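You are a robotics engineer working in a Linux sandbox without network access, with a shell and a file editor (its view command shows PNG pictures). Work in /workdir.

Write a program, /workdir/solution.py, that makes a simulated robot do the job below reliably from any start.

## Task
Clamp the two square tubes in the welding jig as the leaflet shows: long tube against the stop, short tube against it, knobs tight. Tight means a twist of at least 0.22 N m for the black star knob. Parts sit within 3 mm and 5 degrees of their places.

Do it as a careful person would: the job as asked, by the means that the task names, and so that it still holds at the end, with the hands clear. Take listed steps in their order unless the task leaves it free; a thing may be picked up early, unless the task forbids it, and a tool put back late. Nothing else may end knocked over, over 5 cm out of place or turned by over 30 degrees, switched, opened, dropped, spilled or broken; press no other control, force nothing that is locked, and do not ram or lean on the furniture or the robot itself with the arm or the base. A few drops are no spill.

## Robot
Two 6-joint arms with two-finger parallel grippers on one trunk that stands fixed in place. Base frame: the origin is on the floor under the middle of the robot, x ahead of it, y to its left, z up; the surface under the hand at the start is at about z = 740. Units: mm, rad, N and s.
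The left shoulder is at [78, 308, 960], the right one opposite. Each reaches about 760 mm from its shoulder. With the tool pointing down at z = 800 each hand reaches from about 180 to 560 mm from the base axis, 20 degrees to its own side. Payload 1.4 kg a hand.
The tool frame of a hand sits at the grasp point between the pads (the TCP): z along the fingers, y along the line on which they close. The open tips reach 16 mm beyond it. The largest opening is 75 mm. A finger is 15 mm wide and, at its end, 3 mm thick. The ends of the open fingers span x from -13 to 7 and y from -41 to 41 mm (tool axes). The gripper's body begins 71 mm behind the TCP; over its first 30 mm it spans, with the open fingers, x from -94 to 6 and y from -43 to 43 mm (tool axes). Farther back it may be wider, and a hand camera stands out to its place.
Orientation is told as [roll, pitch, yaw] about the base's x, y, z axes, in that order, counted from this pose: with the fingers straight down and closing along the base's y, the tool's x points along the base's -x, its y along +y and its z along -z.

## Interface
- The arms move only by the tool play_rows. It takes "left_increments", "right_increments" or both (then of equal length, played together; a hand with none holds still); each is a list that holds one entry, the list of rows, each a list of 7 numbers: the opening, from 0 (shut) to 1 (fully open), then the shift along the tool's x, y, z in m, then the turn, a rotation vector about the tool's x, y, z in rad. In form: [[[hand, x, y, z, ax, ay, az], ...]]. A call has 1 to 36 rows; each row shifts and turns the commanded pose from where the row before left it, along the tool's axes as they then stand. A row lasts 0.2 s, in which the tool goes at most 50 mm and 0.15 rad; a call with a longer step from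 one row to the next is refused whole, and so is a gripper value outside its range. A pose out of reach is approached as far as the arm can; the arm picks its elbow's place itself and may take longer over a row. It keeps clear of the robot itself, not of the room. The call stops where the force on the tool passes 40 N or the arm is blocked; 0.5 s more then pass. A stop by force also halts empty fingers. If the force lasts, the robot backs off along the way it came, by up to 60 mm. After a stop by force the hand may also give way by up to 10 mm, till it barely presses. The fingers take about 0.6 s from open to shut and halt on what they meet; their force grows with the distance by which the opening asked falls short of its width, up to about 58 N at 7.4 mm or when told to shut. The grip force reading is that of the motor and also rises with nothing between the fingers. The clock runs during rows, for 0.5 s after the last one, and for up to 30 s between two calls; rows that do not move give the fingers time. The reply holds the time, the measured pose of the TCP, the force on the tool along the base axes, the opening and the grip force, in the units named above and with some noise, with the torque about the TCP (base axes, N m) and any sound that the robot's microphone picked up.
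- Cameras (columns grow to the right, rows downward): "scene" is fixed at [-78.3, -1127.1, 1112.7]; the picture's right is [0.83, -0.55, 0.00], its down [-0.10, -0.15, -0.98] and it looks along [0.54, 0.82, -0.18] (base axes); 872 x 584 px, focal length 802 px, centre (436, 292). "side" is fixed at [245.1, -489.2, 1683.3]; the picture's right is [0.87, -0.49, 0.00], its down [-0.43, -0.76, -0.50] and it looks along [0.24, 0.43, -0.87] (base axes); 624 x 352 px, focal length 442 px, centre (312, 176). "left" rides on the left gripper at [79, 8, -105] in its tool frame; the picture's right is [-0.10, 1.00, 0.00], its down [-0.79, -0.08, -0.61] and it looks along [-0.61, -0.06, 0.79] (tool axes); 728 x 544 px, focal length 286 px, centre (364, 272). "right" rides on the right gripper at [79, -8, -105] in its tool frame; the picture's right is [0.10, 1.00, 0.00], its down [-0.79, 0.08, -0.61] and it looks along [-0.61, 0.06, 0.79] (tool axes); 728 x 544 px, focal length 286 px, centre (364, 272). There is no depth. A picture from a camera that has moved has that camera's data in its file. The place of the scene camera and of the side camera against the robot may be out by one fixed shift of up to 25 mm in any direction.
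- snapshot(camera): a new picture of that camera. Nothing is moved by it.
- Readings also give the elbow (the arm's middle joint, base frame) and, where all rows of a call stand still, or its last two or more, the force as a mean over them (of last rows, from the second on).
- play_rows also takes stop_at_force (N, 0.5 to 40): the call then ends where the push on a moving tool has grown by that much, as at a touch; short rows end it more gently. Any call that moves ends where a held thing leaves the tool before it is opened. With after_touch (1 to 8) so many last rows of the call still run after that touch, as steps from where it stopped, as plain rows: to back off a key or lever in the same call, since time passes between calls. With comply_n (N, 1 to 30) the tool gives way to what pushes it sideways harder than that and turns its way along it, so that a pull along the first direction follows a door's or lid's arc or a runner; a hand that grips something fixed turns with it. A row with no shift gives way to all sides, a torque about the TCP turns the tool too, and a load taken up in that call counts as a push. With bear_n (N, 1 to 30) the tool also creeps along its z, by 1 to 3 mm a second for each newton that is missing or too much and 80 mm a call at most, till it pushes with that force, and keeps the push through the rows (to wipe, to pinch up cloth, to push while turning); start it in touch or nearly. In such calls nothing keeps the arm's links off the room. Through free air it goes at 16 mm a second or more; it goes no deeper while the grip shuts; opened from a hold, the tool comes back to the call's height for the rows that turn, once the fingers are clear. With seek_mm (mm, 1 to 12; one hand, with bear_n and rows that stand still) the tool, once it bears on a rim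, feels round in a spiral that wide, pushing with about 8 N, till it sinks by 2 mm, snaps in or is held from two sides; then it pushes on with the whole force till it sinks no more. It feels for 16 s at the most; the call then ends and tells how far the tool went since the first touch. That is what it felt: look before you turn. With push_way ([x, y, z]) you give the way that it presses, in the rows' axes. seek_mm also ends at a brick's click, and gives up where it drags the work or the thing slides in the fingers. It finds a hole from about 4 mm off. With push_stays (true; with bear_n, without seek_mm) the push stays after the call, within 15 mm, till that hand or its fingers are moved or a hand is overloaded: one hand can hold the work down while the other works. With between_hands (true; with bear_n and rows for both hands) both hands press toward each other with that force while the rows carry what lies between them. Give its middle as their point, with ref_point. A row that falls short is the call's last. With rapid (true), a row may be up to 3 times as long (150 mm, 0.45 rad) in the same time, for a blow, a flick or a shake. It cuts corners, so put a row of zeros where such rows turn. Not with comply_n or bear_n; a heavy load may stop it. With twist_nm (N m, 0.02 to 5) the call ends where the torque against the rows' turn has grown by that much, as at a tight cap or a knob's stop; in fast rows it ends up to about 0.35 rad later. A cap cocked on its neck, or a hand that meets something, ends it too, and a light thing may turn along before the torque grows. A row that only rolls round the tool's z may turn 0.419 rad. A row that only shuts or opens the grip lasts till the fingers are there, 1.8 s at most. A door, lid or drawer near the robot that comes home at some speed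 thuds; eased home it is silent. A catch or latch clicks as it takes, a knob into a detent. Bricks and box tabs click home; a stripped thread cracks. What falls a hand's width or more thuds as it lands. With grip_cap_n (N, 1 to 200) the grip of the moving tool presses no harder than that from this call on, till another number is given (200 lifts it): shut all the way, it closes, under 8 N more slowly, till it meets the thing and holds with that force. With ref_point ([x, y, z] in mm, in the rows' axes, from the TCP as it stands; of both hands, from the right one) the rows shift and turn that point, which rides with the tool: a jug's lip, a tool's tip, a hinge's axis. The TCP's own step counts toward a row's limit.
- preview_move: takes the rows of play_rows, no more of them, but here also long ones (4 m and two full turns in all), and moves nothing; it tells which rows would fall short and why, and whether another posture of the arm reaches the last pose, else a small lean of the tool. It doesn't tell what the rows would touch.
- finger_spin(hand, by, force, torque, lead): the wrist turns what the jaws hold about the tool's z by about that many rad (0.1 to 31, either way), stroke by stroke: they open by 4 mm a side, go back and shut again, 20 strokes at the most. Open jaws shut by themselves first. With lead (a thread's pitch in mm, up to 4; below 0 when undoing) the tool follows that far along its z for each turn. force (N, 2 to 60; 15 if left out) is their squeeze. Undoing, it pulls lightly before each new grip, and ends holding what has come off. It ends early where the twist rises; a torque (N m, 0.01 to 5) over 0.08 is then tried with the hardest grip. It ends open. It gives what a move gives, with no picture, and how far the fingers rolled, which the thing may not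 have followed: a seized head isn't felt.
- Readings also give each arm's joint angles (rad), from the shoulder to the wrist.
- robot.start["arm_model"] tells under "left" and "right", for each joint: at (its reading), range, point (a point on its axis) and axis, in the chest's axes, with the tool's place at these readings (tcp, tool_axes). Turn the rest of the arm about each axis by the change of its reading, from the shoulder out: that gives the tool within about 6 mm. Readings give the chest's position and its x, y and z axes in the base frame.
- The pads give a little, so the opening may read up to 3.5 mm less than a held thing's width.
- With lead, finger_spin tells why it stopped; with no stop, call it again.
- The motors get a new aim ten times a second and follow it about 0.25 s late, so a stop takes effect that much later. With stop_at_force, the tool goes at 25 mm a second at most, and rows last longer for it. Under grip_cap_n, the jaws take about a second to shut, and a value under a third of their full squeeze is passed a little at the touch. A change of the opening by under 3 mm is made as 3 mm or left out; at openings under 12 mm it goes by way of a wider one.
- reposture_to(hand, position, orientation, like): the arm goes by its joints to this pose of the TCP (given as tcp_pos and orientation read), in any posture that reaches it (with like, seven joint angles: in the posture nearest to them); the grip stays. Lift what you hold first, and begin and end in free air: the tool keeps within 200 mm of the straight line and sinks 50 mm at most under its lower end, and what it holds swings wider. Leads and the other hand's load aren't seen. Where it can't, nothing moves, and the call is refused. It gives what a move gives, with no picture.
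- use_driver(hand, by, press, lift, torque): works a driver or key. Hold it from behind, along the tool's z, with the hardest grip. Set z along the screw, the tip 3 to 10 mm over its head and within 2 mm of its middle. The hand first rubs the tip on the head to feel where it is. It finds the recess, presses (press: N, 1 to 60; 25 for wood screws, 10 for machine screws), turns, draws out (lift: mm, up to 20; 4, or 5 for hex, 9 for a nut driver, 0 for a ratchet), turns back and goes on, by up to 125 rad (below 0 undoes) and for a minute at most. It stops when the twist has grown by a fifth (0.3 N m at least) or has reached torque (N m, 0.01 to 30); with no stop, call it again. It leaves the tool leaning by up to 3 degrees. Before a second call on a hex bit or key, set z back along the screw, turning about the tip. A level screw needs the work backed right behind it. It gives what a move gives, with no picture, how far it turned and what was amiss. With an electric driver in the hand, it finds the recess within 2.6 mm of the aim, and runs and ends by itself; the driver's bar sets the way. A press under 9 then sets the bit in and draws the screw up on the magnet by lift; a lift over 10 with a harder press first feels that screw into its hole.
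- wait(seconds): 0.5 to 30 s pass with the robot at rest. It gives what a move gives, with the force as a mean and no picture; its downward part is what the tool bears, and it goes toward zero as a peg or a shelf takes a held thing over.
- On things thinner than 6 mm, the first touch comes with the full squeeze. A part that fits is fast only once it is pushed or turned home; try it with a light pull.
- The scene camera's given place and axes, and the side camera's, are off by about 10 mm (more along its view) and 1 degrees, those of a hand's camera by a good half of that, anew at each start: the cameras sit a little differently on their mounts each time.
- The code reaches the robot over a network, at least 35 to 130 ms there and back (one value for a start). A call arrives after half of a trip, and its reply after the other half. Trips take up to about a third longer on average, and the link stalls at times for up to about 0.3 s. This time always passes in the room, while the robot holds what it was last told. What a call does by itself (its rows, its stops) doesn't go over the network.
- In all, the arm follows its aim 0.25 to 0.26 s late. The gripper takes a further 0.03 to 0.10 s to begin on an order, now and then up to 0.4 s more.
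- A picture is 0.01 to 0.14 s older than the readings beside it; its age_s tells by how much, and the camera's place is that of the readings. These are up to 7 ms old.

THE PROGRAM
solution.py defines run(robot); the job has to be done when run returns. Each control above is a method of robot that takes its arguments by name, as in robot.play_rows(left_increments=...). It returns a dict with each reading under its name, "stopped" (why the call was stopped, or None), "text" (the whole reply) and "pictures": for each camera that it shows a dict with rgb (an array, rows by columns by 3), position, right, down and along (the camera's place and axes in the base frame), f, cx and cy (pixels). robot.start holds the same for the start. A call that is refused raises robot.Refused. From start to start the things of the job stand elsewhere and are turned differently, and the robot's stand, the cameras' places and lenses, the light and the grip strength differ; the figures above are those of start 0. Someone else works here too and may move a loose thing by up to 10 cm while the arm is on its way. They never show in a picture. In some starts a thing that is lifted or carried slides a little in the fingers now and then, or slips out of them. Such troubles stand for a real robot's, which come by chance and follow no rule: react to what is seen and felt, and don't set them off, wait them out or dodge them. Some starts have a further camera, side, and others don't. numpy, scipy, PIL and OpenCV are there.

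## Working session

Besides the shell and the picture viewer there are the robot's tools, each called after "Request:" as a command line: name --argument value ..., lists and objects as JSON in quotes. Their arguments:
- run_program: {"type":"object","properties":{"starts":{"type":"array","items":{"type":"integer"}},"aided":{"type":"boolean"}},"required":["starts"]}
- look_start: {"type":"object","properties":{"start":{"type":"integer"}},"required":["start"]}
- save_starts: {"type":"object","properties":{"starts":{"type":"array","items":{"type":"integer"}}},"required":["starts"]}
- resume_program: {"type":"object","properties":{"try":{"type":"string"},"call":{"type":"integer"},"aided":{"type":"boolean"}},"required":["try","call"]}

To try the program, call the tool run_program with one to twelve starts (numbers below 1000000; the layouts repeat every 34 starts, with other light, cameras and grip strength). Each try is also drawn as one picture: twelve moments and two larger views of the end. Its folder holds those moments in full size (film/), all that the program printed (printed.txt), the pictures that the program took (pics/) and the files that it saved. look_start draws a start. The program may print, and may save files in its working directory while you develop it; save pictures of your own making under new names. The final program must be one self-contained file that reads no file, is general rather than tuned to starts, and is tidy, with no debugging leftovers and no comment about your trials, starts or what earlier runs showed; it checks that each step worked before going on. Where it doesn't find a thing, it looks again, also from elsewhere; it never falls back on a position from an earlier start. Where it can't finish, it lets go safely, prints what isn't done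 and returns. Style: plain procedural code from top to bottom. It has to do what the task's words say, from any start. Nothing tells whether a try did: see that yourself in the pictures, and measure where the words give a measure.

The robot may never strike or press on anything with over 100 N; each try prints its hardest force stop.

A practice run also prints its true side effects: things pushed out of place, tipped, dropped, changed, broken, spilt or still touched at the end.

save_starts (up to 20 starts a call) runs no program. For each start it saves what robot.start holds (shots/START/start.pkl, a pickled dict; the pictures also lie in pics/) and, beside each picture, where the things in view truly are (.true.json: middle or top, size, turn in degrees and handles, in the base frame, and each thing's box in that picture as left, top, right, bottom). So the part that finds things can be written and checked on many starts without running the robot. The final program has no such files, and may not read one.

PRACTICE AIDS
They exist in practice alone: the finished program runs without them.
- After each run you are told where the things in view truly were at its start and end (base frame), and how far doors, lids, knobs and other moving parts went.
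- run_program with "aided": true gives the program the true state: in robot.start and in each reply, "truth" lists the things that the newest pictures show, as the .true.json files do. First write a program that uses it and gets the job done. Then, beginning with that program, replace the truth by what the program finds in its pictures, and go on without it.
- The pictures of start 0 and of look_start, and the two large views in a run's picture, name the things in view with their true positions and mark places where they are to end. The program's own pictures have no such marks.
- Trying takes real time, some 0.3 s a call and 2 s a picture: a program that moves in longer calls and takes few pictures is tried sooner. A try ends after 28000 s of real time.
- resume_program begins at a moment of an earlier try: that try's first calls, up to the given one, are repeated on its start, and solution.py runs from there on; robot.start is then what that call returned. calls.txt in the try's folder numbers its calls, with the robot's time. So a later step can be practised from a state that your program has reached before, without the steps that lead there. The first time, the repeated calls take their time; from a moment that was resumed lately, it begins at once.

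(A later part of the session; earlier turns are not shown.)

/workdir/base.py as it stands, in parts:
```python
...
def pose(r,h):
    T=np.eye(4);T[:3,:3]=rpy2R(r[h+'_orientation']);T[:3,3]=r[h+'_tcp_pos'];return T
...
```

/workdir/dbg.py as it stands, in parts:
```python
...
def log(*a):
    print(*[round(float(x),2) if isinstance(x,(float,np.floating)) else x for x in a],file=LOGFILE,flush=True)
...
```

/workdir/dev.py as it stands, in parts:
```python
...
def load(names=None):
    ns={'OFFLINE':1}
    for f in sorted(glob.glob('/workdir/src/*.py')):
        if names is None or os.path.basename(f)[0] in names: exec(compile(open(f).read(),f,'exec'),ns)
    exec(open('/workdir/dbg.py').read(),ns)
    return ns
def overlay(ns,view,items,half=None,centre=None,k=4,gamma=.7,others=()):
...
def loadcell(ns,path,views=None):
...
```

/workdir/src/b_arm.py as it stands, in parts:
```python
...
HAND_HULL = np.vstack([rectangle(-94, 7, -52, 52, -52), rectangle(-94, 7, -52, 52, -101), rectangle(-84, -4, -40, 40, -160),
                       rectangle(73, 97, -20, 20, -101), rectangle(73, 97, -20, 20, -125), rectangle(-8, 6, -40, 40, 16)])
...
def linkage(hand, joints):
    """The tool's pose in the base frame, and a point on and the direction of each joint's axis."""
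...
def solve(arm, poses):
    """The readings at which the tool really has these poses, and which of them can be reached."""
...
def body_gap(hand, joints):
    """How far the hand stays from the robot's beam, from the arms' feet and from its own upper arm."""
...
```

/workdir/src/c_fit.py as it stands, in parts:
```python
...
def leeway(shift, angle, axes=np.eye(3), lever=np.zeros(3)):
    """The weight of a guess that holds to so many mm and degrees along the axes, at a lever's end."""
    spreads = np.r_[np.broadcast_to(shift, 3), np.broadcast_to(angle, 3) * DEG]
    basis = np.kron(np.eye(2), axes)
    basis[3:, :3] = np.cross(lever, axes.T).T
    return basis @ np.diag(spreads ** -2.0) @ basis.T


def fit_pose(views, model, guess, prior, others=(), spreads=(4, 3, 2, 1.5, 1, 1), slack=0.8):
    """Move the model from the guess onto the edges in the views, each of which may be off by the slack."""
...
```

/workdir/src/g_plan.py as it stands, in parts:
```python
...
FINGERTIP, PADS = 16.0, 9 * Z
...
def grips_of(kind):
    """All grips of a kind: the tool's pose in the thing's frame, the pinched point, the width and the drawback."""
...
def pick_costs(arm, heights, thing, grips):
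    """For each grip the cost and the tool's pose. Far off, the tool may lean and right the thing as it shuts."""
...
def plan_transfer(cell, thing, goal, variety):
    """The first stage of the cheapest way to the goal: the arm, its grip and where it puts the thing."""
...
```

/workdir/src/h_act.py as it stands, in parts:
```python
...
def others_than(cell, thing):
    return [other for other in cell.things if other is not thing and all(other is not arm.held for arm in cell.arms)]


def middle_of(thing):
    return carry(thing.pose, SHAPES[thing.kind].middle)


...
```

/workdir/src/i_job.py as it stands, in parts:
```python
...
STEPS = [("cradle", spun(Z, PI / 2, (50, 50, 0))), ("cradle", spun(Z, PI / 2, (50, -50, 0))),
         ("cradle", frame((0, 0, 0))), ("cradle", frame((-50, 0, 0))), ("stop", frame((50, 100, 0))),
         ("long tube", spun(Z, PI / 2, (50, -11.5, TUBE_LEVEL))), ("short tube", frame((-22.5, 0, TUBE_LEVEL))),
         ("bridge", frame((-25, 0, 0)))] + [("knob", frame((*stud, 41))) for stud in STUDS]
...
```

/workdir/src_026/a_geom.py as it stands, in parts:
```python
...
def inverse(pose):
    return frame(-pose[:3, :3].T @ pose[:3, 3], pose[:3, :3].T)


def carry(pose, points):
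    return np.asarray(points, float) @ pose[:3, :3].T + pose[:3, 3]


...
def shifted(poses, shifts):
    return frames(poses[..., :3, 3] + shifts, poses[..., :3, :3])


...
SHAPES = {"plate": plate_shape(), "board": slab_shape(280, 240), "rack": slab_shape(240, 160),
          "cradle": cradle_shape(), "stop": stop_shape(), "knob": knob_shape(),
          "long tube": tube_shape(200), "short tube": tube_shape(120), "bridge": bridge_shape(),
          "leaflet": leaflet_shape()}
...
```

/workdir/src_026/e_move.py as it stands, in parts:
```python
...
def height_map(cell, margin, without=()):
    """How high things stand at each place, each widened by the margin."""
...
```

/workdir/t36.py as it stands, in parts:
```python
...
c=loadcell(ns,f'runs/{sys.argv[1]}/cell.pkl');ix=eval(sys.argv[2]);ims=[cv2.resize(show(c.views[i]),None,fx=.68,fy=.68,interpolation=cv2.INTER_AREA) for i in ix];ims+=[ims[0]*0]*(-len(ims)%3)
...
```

```bash
cd /workdir && s=32; n=$(grep -n "^bridge" runs/028_start$s/log.txt | head -1 | cut -d: -f1); tail -n +$n runs/028_start$s/log.txt | grep -v " stage " | cut -c1-200 | head -70
```

```text
bridge left 1.33 direct 22.0 tilt [-15.95   0.15] [ -49.97 -295.28   -7.84] 0.16
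  refit bridge 0.94 177 [ 0.27 -0.6  -0.7  -0.1   0.05 -0.1 ]
  at grip [ 0.71 -0.37  0.76  0.16 -0.02  0.19] [-0.7  0.5  0.9] slant 0.0
  closed [-0.05  0.17 -1.06 -0.02  0.29 -0.14] 0.0 [ 0.1 -0.5  0.6] 42.8
SETBACK the bridge was not gripped as meant
  refit board 0.89 355 [ 0.18 -0.64  0.13 -0.04  0.14 -0.07]
   cand bridge False [ -89.76 -248.4 ] score 0.91 936 tint 1.82 [ -88.53 -249.18   12.85] 0.23
bridge left 1.48 direct 22.0 tilt [-11.86   0.18] [ -88.46 -249.13   -7.59] 0.23
  refit bridge 0.94 132 [ 2.27  1.41 -0.42  0.35  0.15  0.18]
  at grip [ 0.38 -0.01  1.39  0.07 -0.15  0.15] [-0.8 -1.3  0.4] slant 0.0
  closed [ 0.29 -0.05 -0.01 -0.05 -0.1   0.13] 21.2 [-0.1 -0.3  1.3] 58.1
  in hand None 0.93 136 [-0.55  0.42  1.49  0.   -0.54  0.12] width 21.2
  plate 0.95 135 [ 0.7  -0.7  -0.26 -0.01 -0.05 -0.03]
  seen at inf [-3.06 -1.47 30.47 -0.84  0.49 -0.16]
  seated after 1 -0.1
  plate 0.95 192 [ 1.44 -0.55  0.19 -0.02 -0.06 -0.01]
  in place 0.95 201 [ 0.15  0.16  0.45  0.39 -1.31  0.11] 10.16
== checkpoint 304 bridge t 522.2 489.6 views 80 MB 417 cpu 63.3
knob left 1.17 direct 31.5 tilt [11.44  0.15] [-193.05 -248.5   -25.9 ] 0.58
  refit knob 0.49 122 [ 0.36  1.07  0.05 -0.18 -0.24  0.24]
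SETBACK the knob is no longer where it was
  refit knob 0.52 491 [ 1.24  0.06  0.85  0.39 -0.16 -0.72]
   cand knob False [ -97.5  -126.01] score 0.42 274 tint 0.0 [ -79.96 -116.79  -12.05] 67.54
   cand knob False [-185.   -226.01] score 0.39 481 tint 0.47 [-187.34 -239.88  -11.23] 70.08
   cand knob False [-110.   -101.01] score 0.36 245 tint 0.95 [ -99.09 -103.04   -8.83] 25.07
   cand knob False [-190.   -263.51] score 0.6 496 tint 1.06 [-192.42 -249.01  -11.08] 0.54
   cand knob False [-192.42 -249.01] score 0.6 496 tint 1.06 [-192.43 -249.    -11.08] 0.57
   cand knob False [ -45.   -143.51] score 0.36 215 tint 0.52 [ -36.76 -142.38  -12.01] 67.25
   cand knob False [ -45.   -163.51] score 0.36 327 tint 0.76 [ -60.39 -168.87   -9.29] 27.98
   cand knob False [-182.5  -321.01] score 0.37 517 tint 1.2 [-185.54 -312.91   -8.75] 29.12
   cand knob False [-185.   -338.51] score 0.35 405 tint 1.04 [-184.93 -354.77   -9.33] 26.14
   cand knob True [ -97.5  -126.01] score 0.6 44 tint 0.09 [ -52.33 -112.96  -32.09] 68.97
   cand knob True [-185.   -226.01] score 0.6 498 tint 1.19 [-192.39 -248.95  -10.48] 1.02
   cand knob True [-192.39 -248.95] score 0.61 496 tint 1.08 [-192.45 -249.02  -10.98] 0.48
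  refit board 0.95 502 [ 0.3   0.13  0.06  0.02 -0.07  0.05]
   cand knob False [-185.   -231.01] score 0.62 557 tint 1.08 [-192.51 -248.62  -11.22] 0.43
   cand knob False [-192.51 -248.62] score 0.63 608 tint 1.25 [-192.26 -248.6   -10.73] 0.94
   cand knob False [ -82.5  -128.51] score 0.53 294 tint 0.0 [ -70.86 -122.74  -12.83] 91.64
   cand knob False [ -42.5  -138.51] score 0.38 356 tint 0.0 [ -57.8  -121.51  -12.98] 0.84
   cand knob False [-90.   -48.51] score 0.42 589 tint 0.41 [-77.17 -58.44  15.23] 65.28
   cand knob False [-77.17 -58.44] score 0.51 167 tint 0.0 [-66.17 -42.22 -12.91] 67.57
   cand knob False [-110.    -73.51] score 0.34 626 tint 0.76 [-96.69 -65.15  -8.98] 90.86
   cand knob False [-185.   -318.51] score 0.53 544 tint 0.63 [-204.23 -317.45  -10.52] 1.69
   cand knob False [-204.23 -317.45] score 0.55 608 tint 0.76 [-204.72 -317.76  -11.15] 0.09
   cand knob False [-180.   -386.01] score 0.33 530 tint -0.51 [-171.17 -397.45  -10.17] 86.1
   cand knob False [-55.   -68.51] score 0.5 556 tint 0.83 [-46.48 -54.29  16.49] 90.84
   cand knob False [-46.48 -54.29] score 0.46 607 tint 0.6 [-43.93 -49.23  15.51] 71.97
   cand knob True [-185.   -231.01] score 0.62 558 tint 1.15 [-192.36 -248.74  -11.  ] 0.6
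   cand knob True [-192.36 -248.74] score 0.64 614 tint 1.19 [-192.37 -248.62  -10.89] 0.82
   cand knob True [ -82.5  -128.51] score 0.83 28 tint 0.0 [-52.55 -96.14 -16.23] 10.42
  refit board 0.88 375 [ 0.2  -0.1  -0.13  0.02 -0.01  0.03]
  refit rack 0.96 313 [-0.95 -0.35  0.1   0.06  0.15 -0.11]
   cand knob False [-185. -240.] score 0.64 656 tint 1.11 [-192.89 -248.59  -10.39] 0.47
   cand knob False [-262.5  240. ] score 0.23 643 tint 0.07 [-254.93  225.92  -11.36] 78.42
   cand knob False [-90.  117.5] score 0.38 292 tint 0.0 [-75.43 121.78 -13.06] 65.59
   cand knob False [-252.5  480. ] score 0.29 571 tint 0.0 [-247.11  497.76  -11.59] 65.81
   cand knob False [-185. -315.] score 0.53 544 tint 0.64 [-204.29 -317.52  -10.48] 1.46
   cand knob False [-204.29 -317.52] score 0.44 628 tint 0.11 [-204.74 -317.78  -11.02] 0.33
   cand knob False [ -90. -120.] score 0.49 338 tint 0.0 [ -71.91 -119.35  -11.42] 92.65
   cand knob False [ 65. 260.] score 0.21 690 tint 0.38 [ 60.64 254.86   7.22] 91.73
   cand knob False [-92.5  62.5] score 0.29 255 tint 0.0 [-75.2   70.77 -13.04] 63.68
   cand knob False [-215.  -317.5] score 0.44 628 tint 0.1 [-204.84 -317.81  -11.12] 0.38
   cand knob True [-182.5 -210. ] score 0.59 201 tint 0.0 [-154.51 -189.92  -24.9 ] 4.4
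   cand knob True [-262.5  240. ] score 0.23 648 tint 0.07 [-254.23  237.76   -9.07] 89.86
knob left 1.31 direct 31.5 tilt [11.63  0.3 ] [-192.79 -248.54  -25.92] 0.47
  refit knob 0.54 122 [ 0.39  1.43  0.11  0.16 -0.29 -0.32]
SETBACK the knob is no longer where it was
   cand knob False [ -77.5  -128.59] score 0.48 197 tint 0.0 [ -71.41 -123.63  -11.52] 89.9
   cand knob False [-187.5  -251.09] score 0.78 510 tint 1.3 [-192.7  -248.96  -10.5 ] 1.02
   cand knob False [-190.   -318.59] score 0.69 425 tint 0.7 [-204.69 -317.71  -10.46] 0.35
```

```bash
cd /workdir && s=32; n=$(grep -n "^bridge" runs/028_start$s/log.txt | head -1 | cut -d: -f1); tail -n +$n runs/028_start$s/log.txt | grep -v " stage " | cut -c1-200 | tail -n +71 | head -24; grep -n checkpoint runs/028_start26/log.txt | sed -n 7,10p; cat t36.py
```

```text
knob left 1.65 direct 31.5 tilt [15.72 -0.22] [-204.61 -317.74  -25.94] 0.35
  stopped: None ["left hand out of reach, approached as far as the arm can: row 23 (row 23: the arm would meet the robot's body; short by 7.0 mm and 0.0 rad)"]
  stopped: None ["left hand out of reach, approached as far as the arm can: row 9 (row 9: the arm would meet the robot's body; short by 11.0 mm and 0.0 rad)"]
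  stopped: None ["left hand out of reach, approached as far as the arm can: row 9 (row 9: the arm would meet the robot's body; short by 10.0 mm and 0.0 rad)"]
SETBACK the left arm is held up
knob left 1.21 direct 31.5 tilt [15.72 -0.22] [-204.61 -317.74  -25.94] 0.35
  stopped: None ["left hand out of reach, approached as far as the arm can: row 9 (row 9: the arm would meet the robot's body; short by 10.0 mm and 0.0 rad)"]
  stopped: None ["left hand out of reach, approached as far as the arm can: row 9 (row 9: the arm would meet the robot's body; short by 11.0 mm and 0.0 rad)"]
  stopped: None ["left hand out of reach, approached as far as the arm can: row 9 (row 9: the arm would meet the robot's body; short by 10.0 mm and 0.0 rad)"]
SETBACK the left arm is held up
knob left 1.19 direct 31.5 tilt [15.72 -0.22] [-204.61 -317.74  -25.94] 0.35
  stopped: None ["left hand out of reach, approached as far as the arm can: row 9 (row 9: the arm would meet the robot's body; short by 11.0 mm and 0.0 rad)"]
  stopped: None ["left hand out of reach, approached as far as the arm can: row 9 (row 9: the arm would meet the robot's body; short by 10.0 mm and 0.0 rad)"]
  stopped: None ["left hand out of reach, approached as far as the arm can: row 9 (row 9: the arm would meet the robot's body; short by 12.0 mm and 0.0 rad)"]
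SETBACK the left arm is held up
knob left 1.11 direct 31.5 tilt [15.72 -0.22] [-204.61 -317.74  -25.94] 0.35
  stopped: None ["left hand out of reach, approached as far as the arm can: row 9 (row 9: the arm would meet the robot's body; short by 11.0 mm and 0.0 rad)"]
  stopped: None ["left hand out of reach, approached as far as the arm can: row 9 (row 9: the arm would meet the robot's body; short by 10.0 mm and 0.0 rad)"]
  stopped: None ["left hand out of reach, approached as far as the arm can: row 9 (row 9: the arm would meet the robot's body; short by 11.0 mm and 0.0 rad)"]
SETBACK the left arm is held up
knob left 1.09 direct 31.5 tilt [19.72 -0.22] [-204.61 -317.74  -25.94] 0.35
  stopped: None ["left hand out of reach, approached as far as the arm can: row 9 (row 9: the arm would meet the robot's body; short by 10.0 mm and 0.0 rad)"]
  stopped: None ["left hand out of reach, approached as far as the arm can: row 9 (row 9: the arm would meet the robot's body; short by 9.0 mm and 0.0 rad)"]
  stopped: None ["left hand out of reach, approached as far as the arm can: row 9 (row 9: the arm would meet the robot's body; short by 9.0 mm and 0.0 rad)"]
143:== checkpoint 237 long tube t 408.1 84.3 views 69 MB 404 cpu 53.71
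154:== checkpoint 253 stage t 413.1 444.9 views 72 MB 404 cpu 55.91
170:== checkpoint 279 short tube t 413.1 490.1 views 75 MB 404 cpu 57.63
187:== checkpoint 301 bridge t 413.1 523.6 views 78 MB 404 cpu 58.75
from dev import *
ns=load();globals().update(ns)
c=loadcell(ns,f'runs/{sys.argv[1]}/cell.pkl');ix=eval(sys.argv[2]);ims=[cv2.resize(show(c.views[i]),None,fx=.68,fy=.68,interpolation=cv2.INTER_AREA) for i in ix];ims+=[ims[0]*0]*(-len(ims)%3)
cv2.imwrite('o.png',np.vstack([np.hstack(ims[i:i+3]) for i in range(0,len(ims),3)]))
```

```bash
cd /workdir && ls runs/028_start32/ | tr '\n' ' '; tail -5 runs/028_start32/calls.txt | cut -c1-300; cat > t39.py <<'EOF'
from dev import *
ns=load();globals().update(ns)
p=sorted(glob.glob('runs/028_start32/state*.pkl'),key=lambda f:int(f.split('state')[-1][:-4]))[-2]
d=pickle.load(open(p,'rb'));c=loadcell(ns,p)
for a in d['arms']:
    j=a['joints'];t,pv,_=linkage(a['hand'],j);print(a['hand'],j,t[:3,3],t[:3,2],t[:3,0]);print(pv.round());print(body_gap(a['hand'],j[None]))
    if a['hand']=='left':print(carry(t,HAND_HULL).round()[[0,1,2,3,4,5,6,7,8,9,10,11,12,13,16,17]].tolist())
c.working=c.arms[0]
for t in c.things:
    if t.kind=='knob':
        h=height_map(c,4,[t]);g=grips_of('knob')
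        for arm in c.arms:
            cs,tl=pick_costs(arm,h,t,g);k=cs.argmin();j=solve(arm,tl[k][None])[0];print(arm.hand,t.pose[:3,3],cs[k],j,body_gap(arm.hand,j))
EOF
python3 t39.py; python3 t36.py 028_start26 "[70,71,74]"
```

```text
calls.txt cell.pkl film film.png log.txt pics printed.txt solution.py state106.pkl state127.pkl state147.pkl state167.pkl state187.pkl state209.pkl state238.pkl state265.pkl state272.pkl state304.pkl state306.pkl state446.pkl state459.pkl state462.pkl state465.pkl state468.pkl state471.pkl state474.pkl state477.pkl state480.pkl views.pkl 478 897.7 s play_rows
479 900.2 s play_rows
480 902.6 s play_rows
481 907.7 s play_rows
482 908.8 s play_rows
left [-1.08  0.83  1.17  1.22 -0.3   1.45] [ 188.6 -131.3  874.6] [-0.3  -0.08 -0.95] [-0.88 -0.36  0.31]
[[  60.  300.  960.]
 [  69.  282.  960.]
 [ 162.  111. 1139.]
 [ 279. -107. 1093.]
 [ 277. -102. 1019.]
 [ 277. -102. 1019.]]
[-0.23]
[[306.0, -141.0, 893.0], [217.0, -178.0, 924.0], [179.0, -81.0, 928.0], [268.0, -45.0, 897.0], [321.0, -137.0, 940.0], [232.0, -174.0, 971.0], [193.0, -78.0, 975.0], [282.0, -41.0, 944.0], [325.0, -125.0, 1000.0], [255.0, -154.0, 1024.0], [225.0, -80.0, 1027.0], [295.0, -51.0, 1003.0], [162.0, -168.0, 992.0], [141.0, -177.0, 1000.0], [169.0, -166.0, 1015.0], [148.0, -175.0, 1022.0]]
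right [-0.68  0.11  1.67  1.35 -0.    0.68] [ 250.61 -490.2   988.71] [ 0. -0. -1.] [-1.  0. -0.]
[[  60. -300.  960.]
 [  76. -313.  960.]
 [  98. -331. 1222.]
 [ 294. -490. 1229.]
 [ 294. -490. 1155.]
 [ 294. -490. 1155.]]
[94.21]
left [-192.45 -248.98  -25.82] 0.8667787016945189 [[-1.05  0.91  1.38  1.01 -0.18  0.86]] [12.03]
right [-192.45 -248.98  -25.82] 1.0306987616718837 [[ 0.73  0.56  2.11  0.65  0.3  -0.93]] [13.51]
left [-204.61 -317.74  -25.94] 0.7442953552014016 [[-1.08  0.97  1.31  0.93 -0.31  1.45]] [12.45]
right [-204.61 -317.74  -25.94] 0.912874214073046 [[ 0.71  0.69  2.03  0.88  0.19 -0.33]] [15.16]
```

View /workdir/o.png

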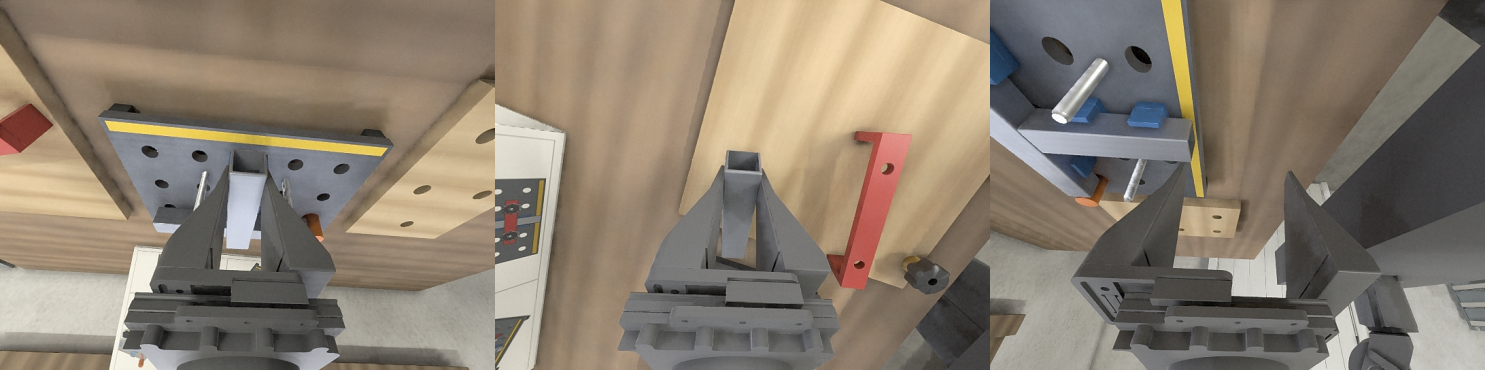

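```bash
cd /workdir && cat > t40.py <<'EOF'
from dev import *
import re
ns=load();globals().update(ns)
for run in sys.argv[1:]:
    L=open(run+'/log.txt').read().split('\n');st=None
    for i,l in enumerate(L):
        if 'checkpoint' in l:st=l.split()[2];fresh=True
        if 'cand' in l:fresh=False
        m=re.match(r'(long tube|short tube) (left|right) ([\d.]+) (\w+)',l)
        if m and fresh:
            k=m.group(1);c=loadcell(ns,f'{run}/state{st}.pkl');d=pickle.load(open(f'{run}/state{st}.pkl','rb'));c.working=c.arms[d['working']=='right']
            T=[t for t in c.things if t.kind==k]
            if not T:continue
            g=[g for kk,g in STEPS if kk==k][0];p=plan_transfer(c,T[0],shifted(g,-14*g[:3,0]),0)
            h=[x for x in L[i+1:i+7] if 'in hand' in x]
            print(run[-7:],k,m.group(3),'%.2f'%p.cost,m.group(4),'pads',carry(inverse(p.grip),PADS).round(),h[0][15:70] if h else '',flush=True)
EOF
python3 t40.py runs/028_start{25,26,27,29,64} > a.txt & python3 t40.py runs/028_start{31,32,33,16,21} > b.txt; wait; cat a.txt b.txt
```

```text
start25 long tube 3.07 3.07 direct pads [62.  0.  2.] 0.78 193 [ 0.4  -0.16  1.23 -0.29  0.65  0.02] width 24
start25 short tube 1.54 1.54 direct pads [46.  0. -2.] 0.9 106 [  4.52  -0.03  13.13   0.28 -37.84   0.5 ] wid
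start25 short tube 1.27 1.26 direct pads [46.  0. -2.] 0.93 102 [  3.21   0.14  12.83   0.06 -38.35   0.37] wi
start25 short tube 1.61 1.51 direct pads [46.  0. -2.] 
start26 long tube 3.03 3.03 direct pads [42.  0. -1.] 0.83 175 [ 0.74  0.39  0.93 -0.1   0.94 -0.06] width 24
start26 short tube 2.05 2.05 direct pads [46.  0.  2.] 0.93 105 [  5.28   0.02  13.17   0.28 -37.1    0.46] wi
start26 short tube 1.73 1.62 direct pads [46.  0.  2.] 0.71 128 [ 2.19  0.45  3.96 -0.    5.97  1.58] width 24
start27 long tube 4.66 4.66 direct pads [62.  0. -1.] 0.84 188 [-1.33 -0.33  2.11 -0.09  0.39 -0.12] width 24
start27 short tube 1.4 1.40 direct pads [46.  0.  2.] 0.81 137 [-1.35 -0.07  1.3  -0.16 -0.15 -0.38] width 24
start29 long tube 4.93 4.93 direct pads [49.  0. -7.] 0.9 166 [-0.94  0.04  2.13  0.07  0.16  0.32] width 25.
start29 short tube 2.23 2.23 direct pads [47.  0.  1.] 
start64 long tube 2.24 2.24 direct pads [62.  0. -2.] 0.85 158 [ 0.03 -0.11  1.37 -0.02  0.35 -0.02] width 24
start64 short tube 1.31 1.31 direct pads [46.  0. -2.] 0.94 103 [  4.    -0.16   8.86   0.38 -35.44   0.59] wi
start64 short tube 1.26 1.10 direct pads [46.  0. -2.] 
start31 long tube 1.56 1.56 direct pads [ 2.  0. -2.] 0.94 87 [ 1.8  -0.07  3.86  0.14 -0.29 -0.02] width 24.
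start31 short tube 1.61 1.61 direct pads [46.  0.  2.] 0.95 102 [  4.46   0.07   5.26   0.02 -32.     0.27] wi
start31 short tube 1.26 1.12 direct pads [46.  0. -2.] 
start31 short tube 1.24 1.08 direct pads [46.  0. -2.] 
start31 short tube 1.38 1.17 direct pads [46.  0. -2.] 
start31 short tube 1.56 1.44 direct pads [46.  0. -2.] 
start32 long tube 2.85 2.85 direct pads [42.  0. -1.] 0.84 186 [-0.93  0.02 -0.09  0.17 -0.91  0.47] width 24
start32 short tube 1.76 1.76 direct pads [46.  0.  2.] 0.76 128 [-0.29  0.45  1.97 -0.11 -0.48 -0.25] width 24
start33 long tube 2.78 2.78 direct pads [62.  0. -1.] 0.8 201 [-0.22 -0.1   3.68 -0.11  7.89 -0.25] width 24.
start33 short tube 1.37 1.37 direct pads [46.  0. -2.] 0.95 102 [  3.4    0.26   8.76  -0.09 -33.12   0.47] wi
start33 short tube 1.41 1.38 direct pads [46.  0. -2.] 0.96 102 [  4.38   0.08  12.67  -0.15 -36.26  -0.29] wi
start33 short tube 1.45 1.44 direct pads [46.  0. -2.] 0.75 126 [1.13 0.56 4.57 0.66 9.03 0.37] width 24.6
start33 short tube 1.42 1.24 direct pads [46.  0. -2.] 0.78 100 [  3.66   0.65  12.97  -0.99 -41.8   -0.3 ] wi
start33 short tube 1.21 1.12 direct pads [46.  0. -2.] 
start33 short tube 1.38 1.18 direct pads [46.  0. -2.] 0.71 102 [  3.75   0.34  12.82  -0.58 -41.38   0.03] wi
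start33 short tube 1.28 1.14 direct pads [46.  0. -2.] 0.96 102 [  4.9    0.05  12.78  -0.16 -35.58  -0.4 ] wi
start33 short tube 1.42 1.33 direct pads [46.  0. -2.] 0.92 102 [  4.04   0.13   8.92  -0.1  -32.86   0.18] wi
start33 short tube 1.81 1.36 direct pads [46.  0. -2.] 0.69 131 [-1.05  0.48  0.33 -0.03 -0.4   0.25] width 24
start16 long tube 2.95 2.95 direct pads [62.  0. -1.] 0.81 200 [-1.32 -0.1   3.    0.13 -0.13 -0.16] width 24
start16 short tube 2.09 2.09 direct pads [48.  0. -6.] 0.77 145 [-0.27  0.04  1.63  0.01  0.08  0.07] width 24
start21 long tube 3.12 3.12 direct pads [62.  0. -1.] 0.92 157 [-0.71 -0.09  0.72  0.12  0.86 -0.29] width 25
start21 short tube 2.55 2.55 direct pads [47.  0. -1.] 0.81 144 [-0.06 -0.02  3.07  0.06 -0.68  0.52] width 25
```

```bash
cd /workdir && grep -n "checkpoint" runs/028_start32/log.txt | tail -12 | cut -c1-80; cat > t41.py <<'EOF'
from dev import *
ns=load();globals().update(ns)
c=loadcell(ns,'runs/028_start32/state304.pkl',True);K=[t for t in c.things if t.kind=='knob'];k=min(K,key=lambda t:abs(t.pose[1,3]+248))
ims=[]
for i in (80,81,82,83):
    v=c.views[i];f=fit_pose([v],SHAPES['knob'],k.pose,leeway((3,3,.7),(2,2,4)),others_than(c,k),slack=0);print(i,f.score,f.count)
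    ims.append(np.vstack([overlay(ns,v,it,half=45,centre=middle_of(k),k=4,gamma=.5) for it in ([],[(SHAPES['knob'],f.pose)])]))
cv2.imwrite('o.png',np.hstack(ims))
EOF
python3 t41.py
```

```text
168:== checkpoint 272 stage t 467.1 87.3 views 73 MB 417 cpu 60.16
187:== checkpoint 304 bridge t 522.2 489.6 views 80 MB 417 cpu 63.3
191:== checkpoint 306 stage t 526.3 489.6 views 81 MB 417 cpu 64.39
238:== checkpoint 446 stage t 811.4 708.3 views 150 MB 417 cpu 150.36
247:== checkpoint 459 stage t 849.3 839.0 views 154 MB 417 cpu 155.59
253:== checkpoint 462 stage t 857.3 839.0 views 154 MB 417 cpu 156.54
259:== checkpoint 465 stage t 865.4 839.0 views 154 MB 417 cpu 157.51
265:== checkpoint 468 stage t 873.4 839.0 views 154 MB 417 cpu 158.51
271:== checkpoint 471 stage t 881.4 839.0 views 154 MB 417 cpu 159.45
277:== checkpoint 474 stage t 886.8 839.0 views 154 MB 417 cpu 160.23
283:== checkpoint 477 stage t 894.7 839.0 views 154 MB 417 cpu 161.15
289:== checkpoint 480 stage t 902.6 839.0 views 154 MB 417 cpu 162.02
80 0.4918151474453759 122
81 0.7528086475966235 122
82 0.8205356317015464 137
83 0.5694924001334761 118
```

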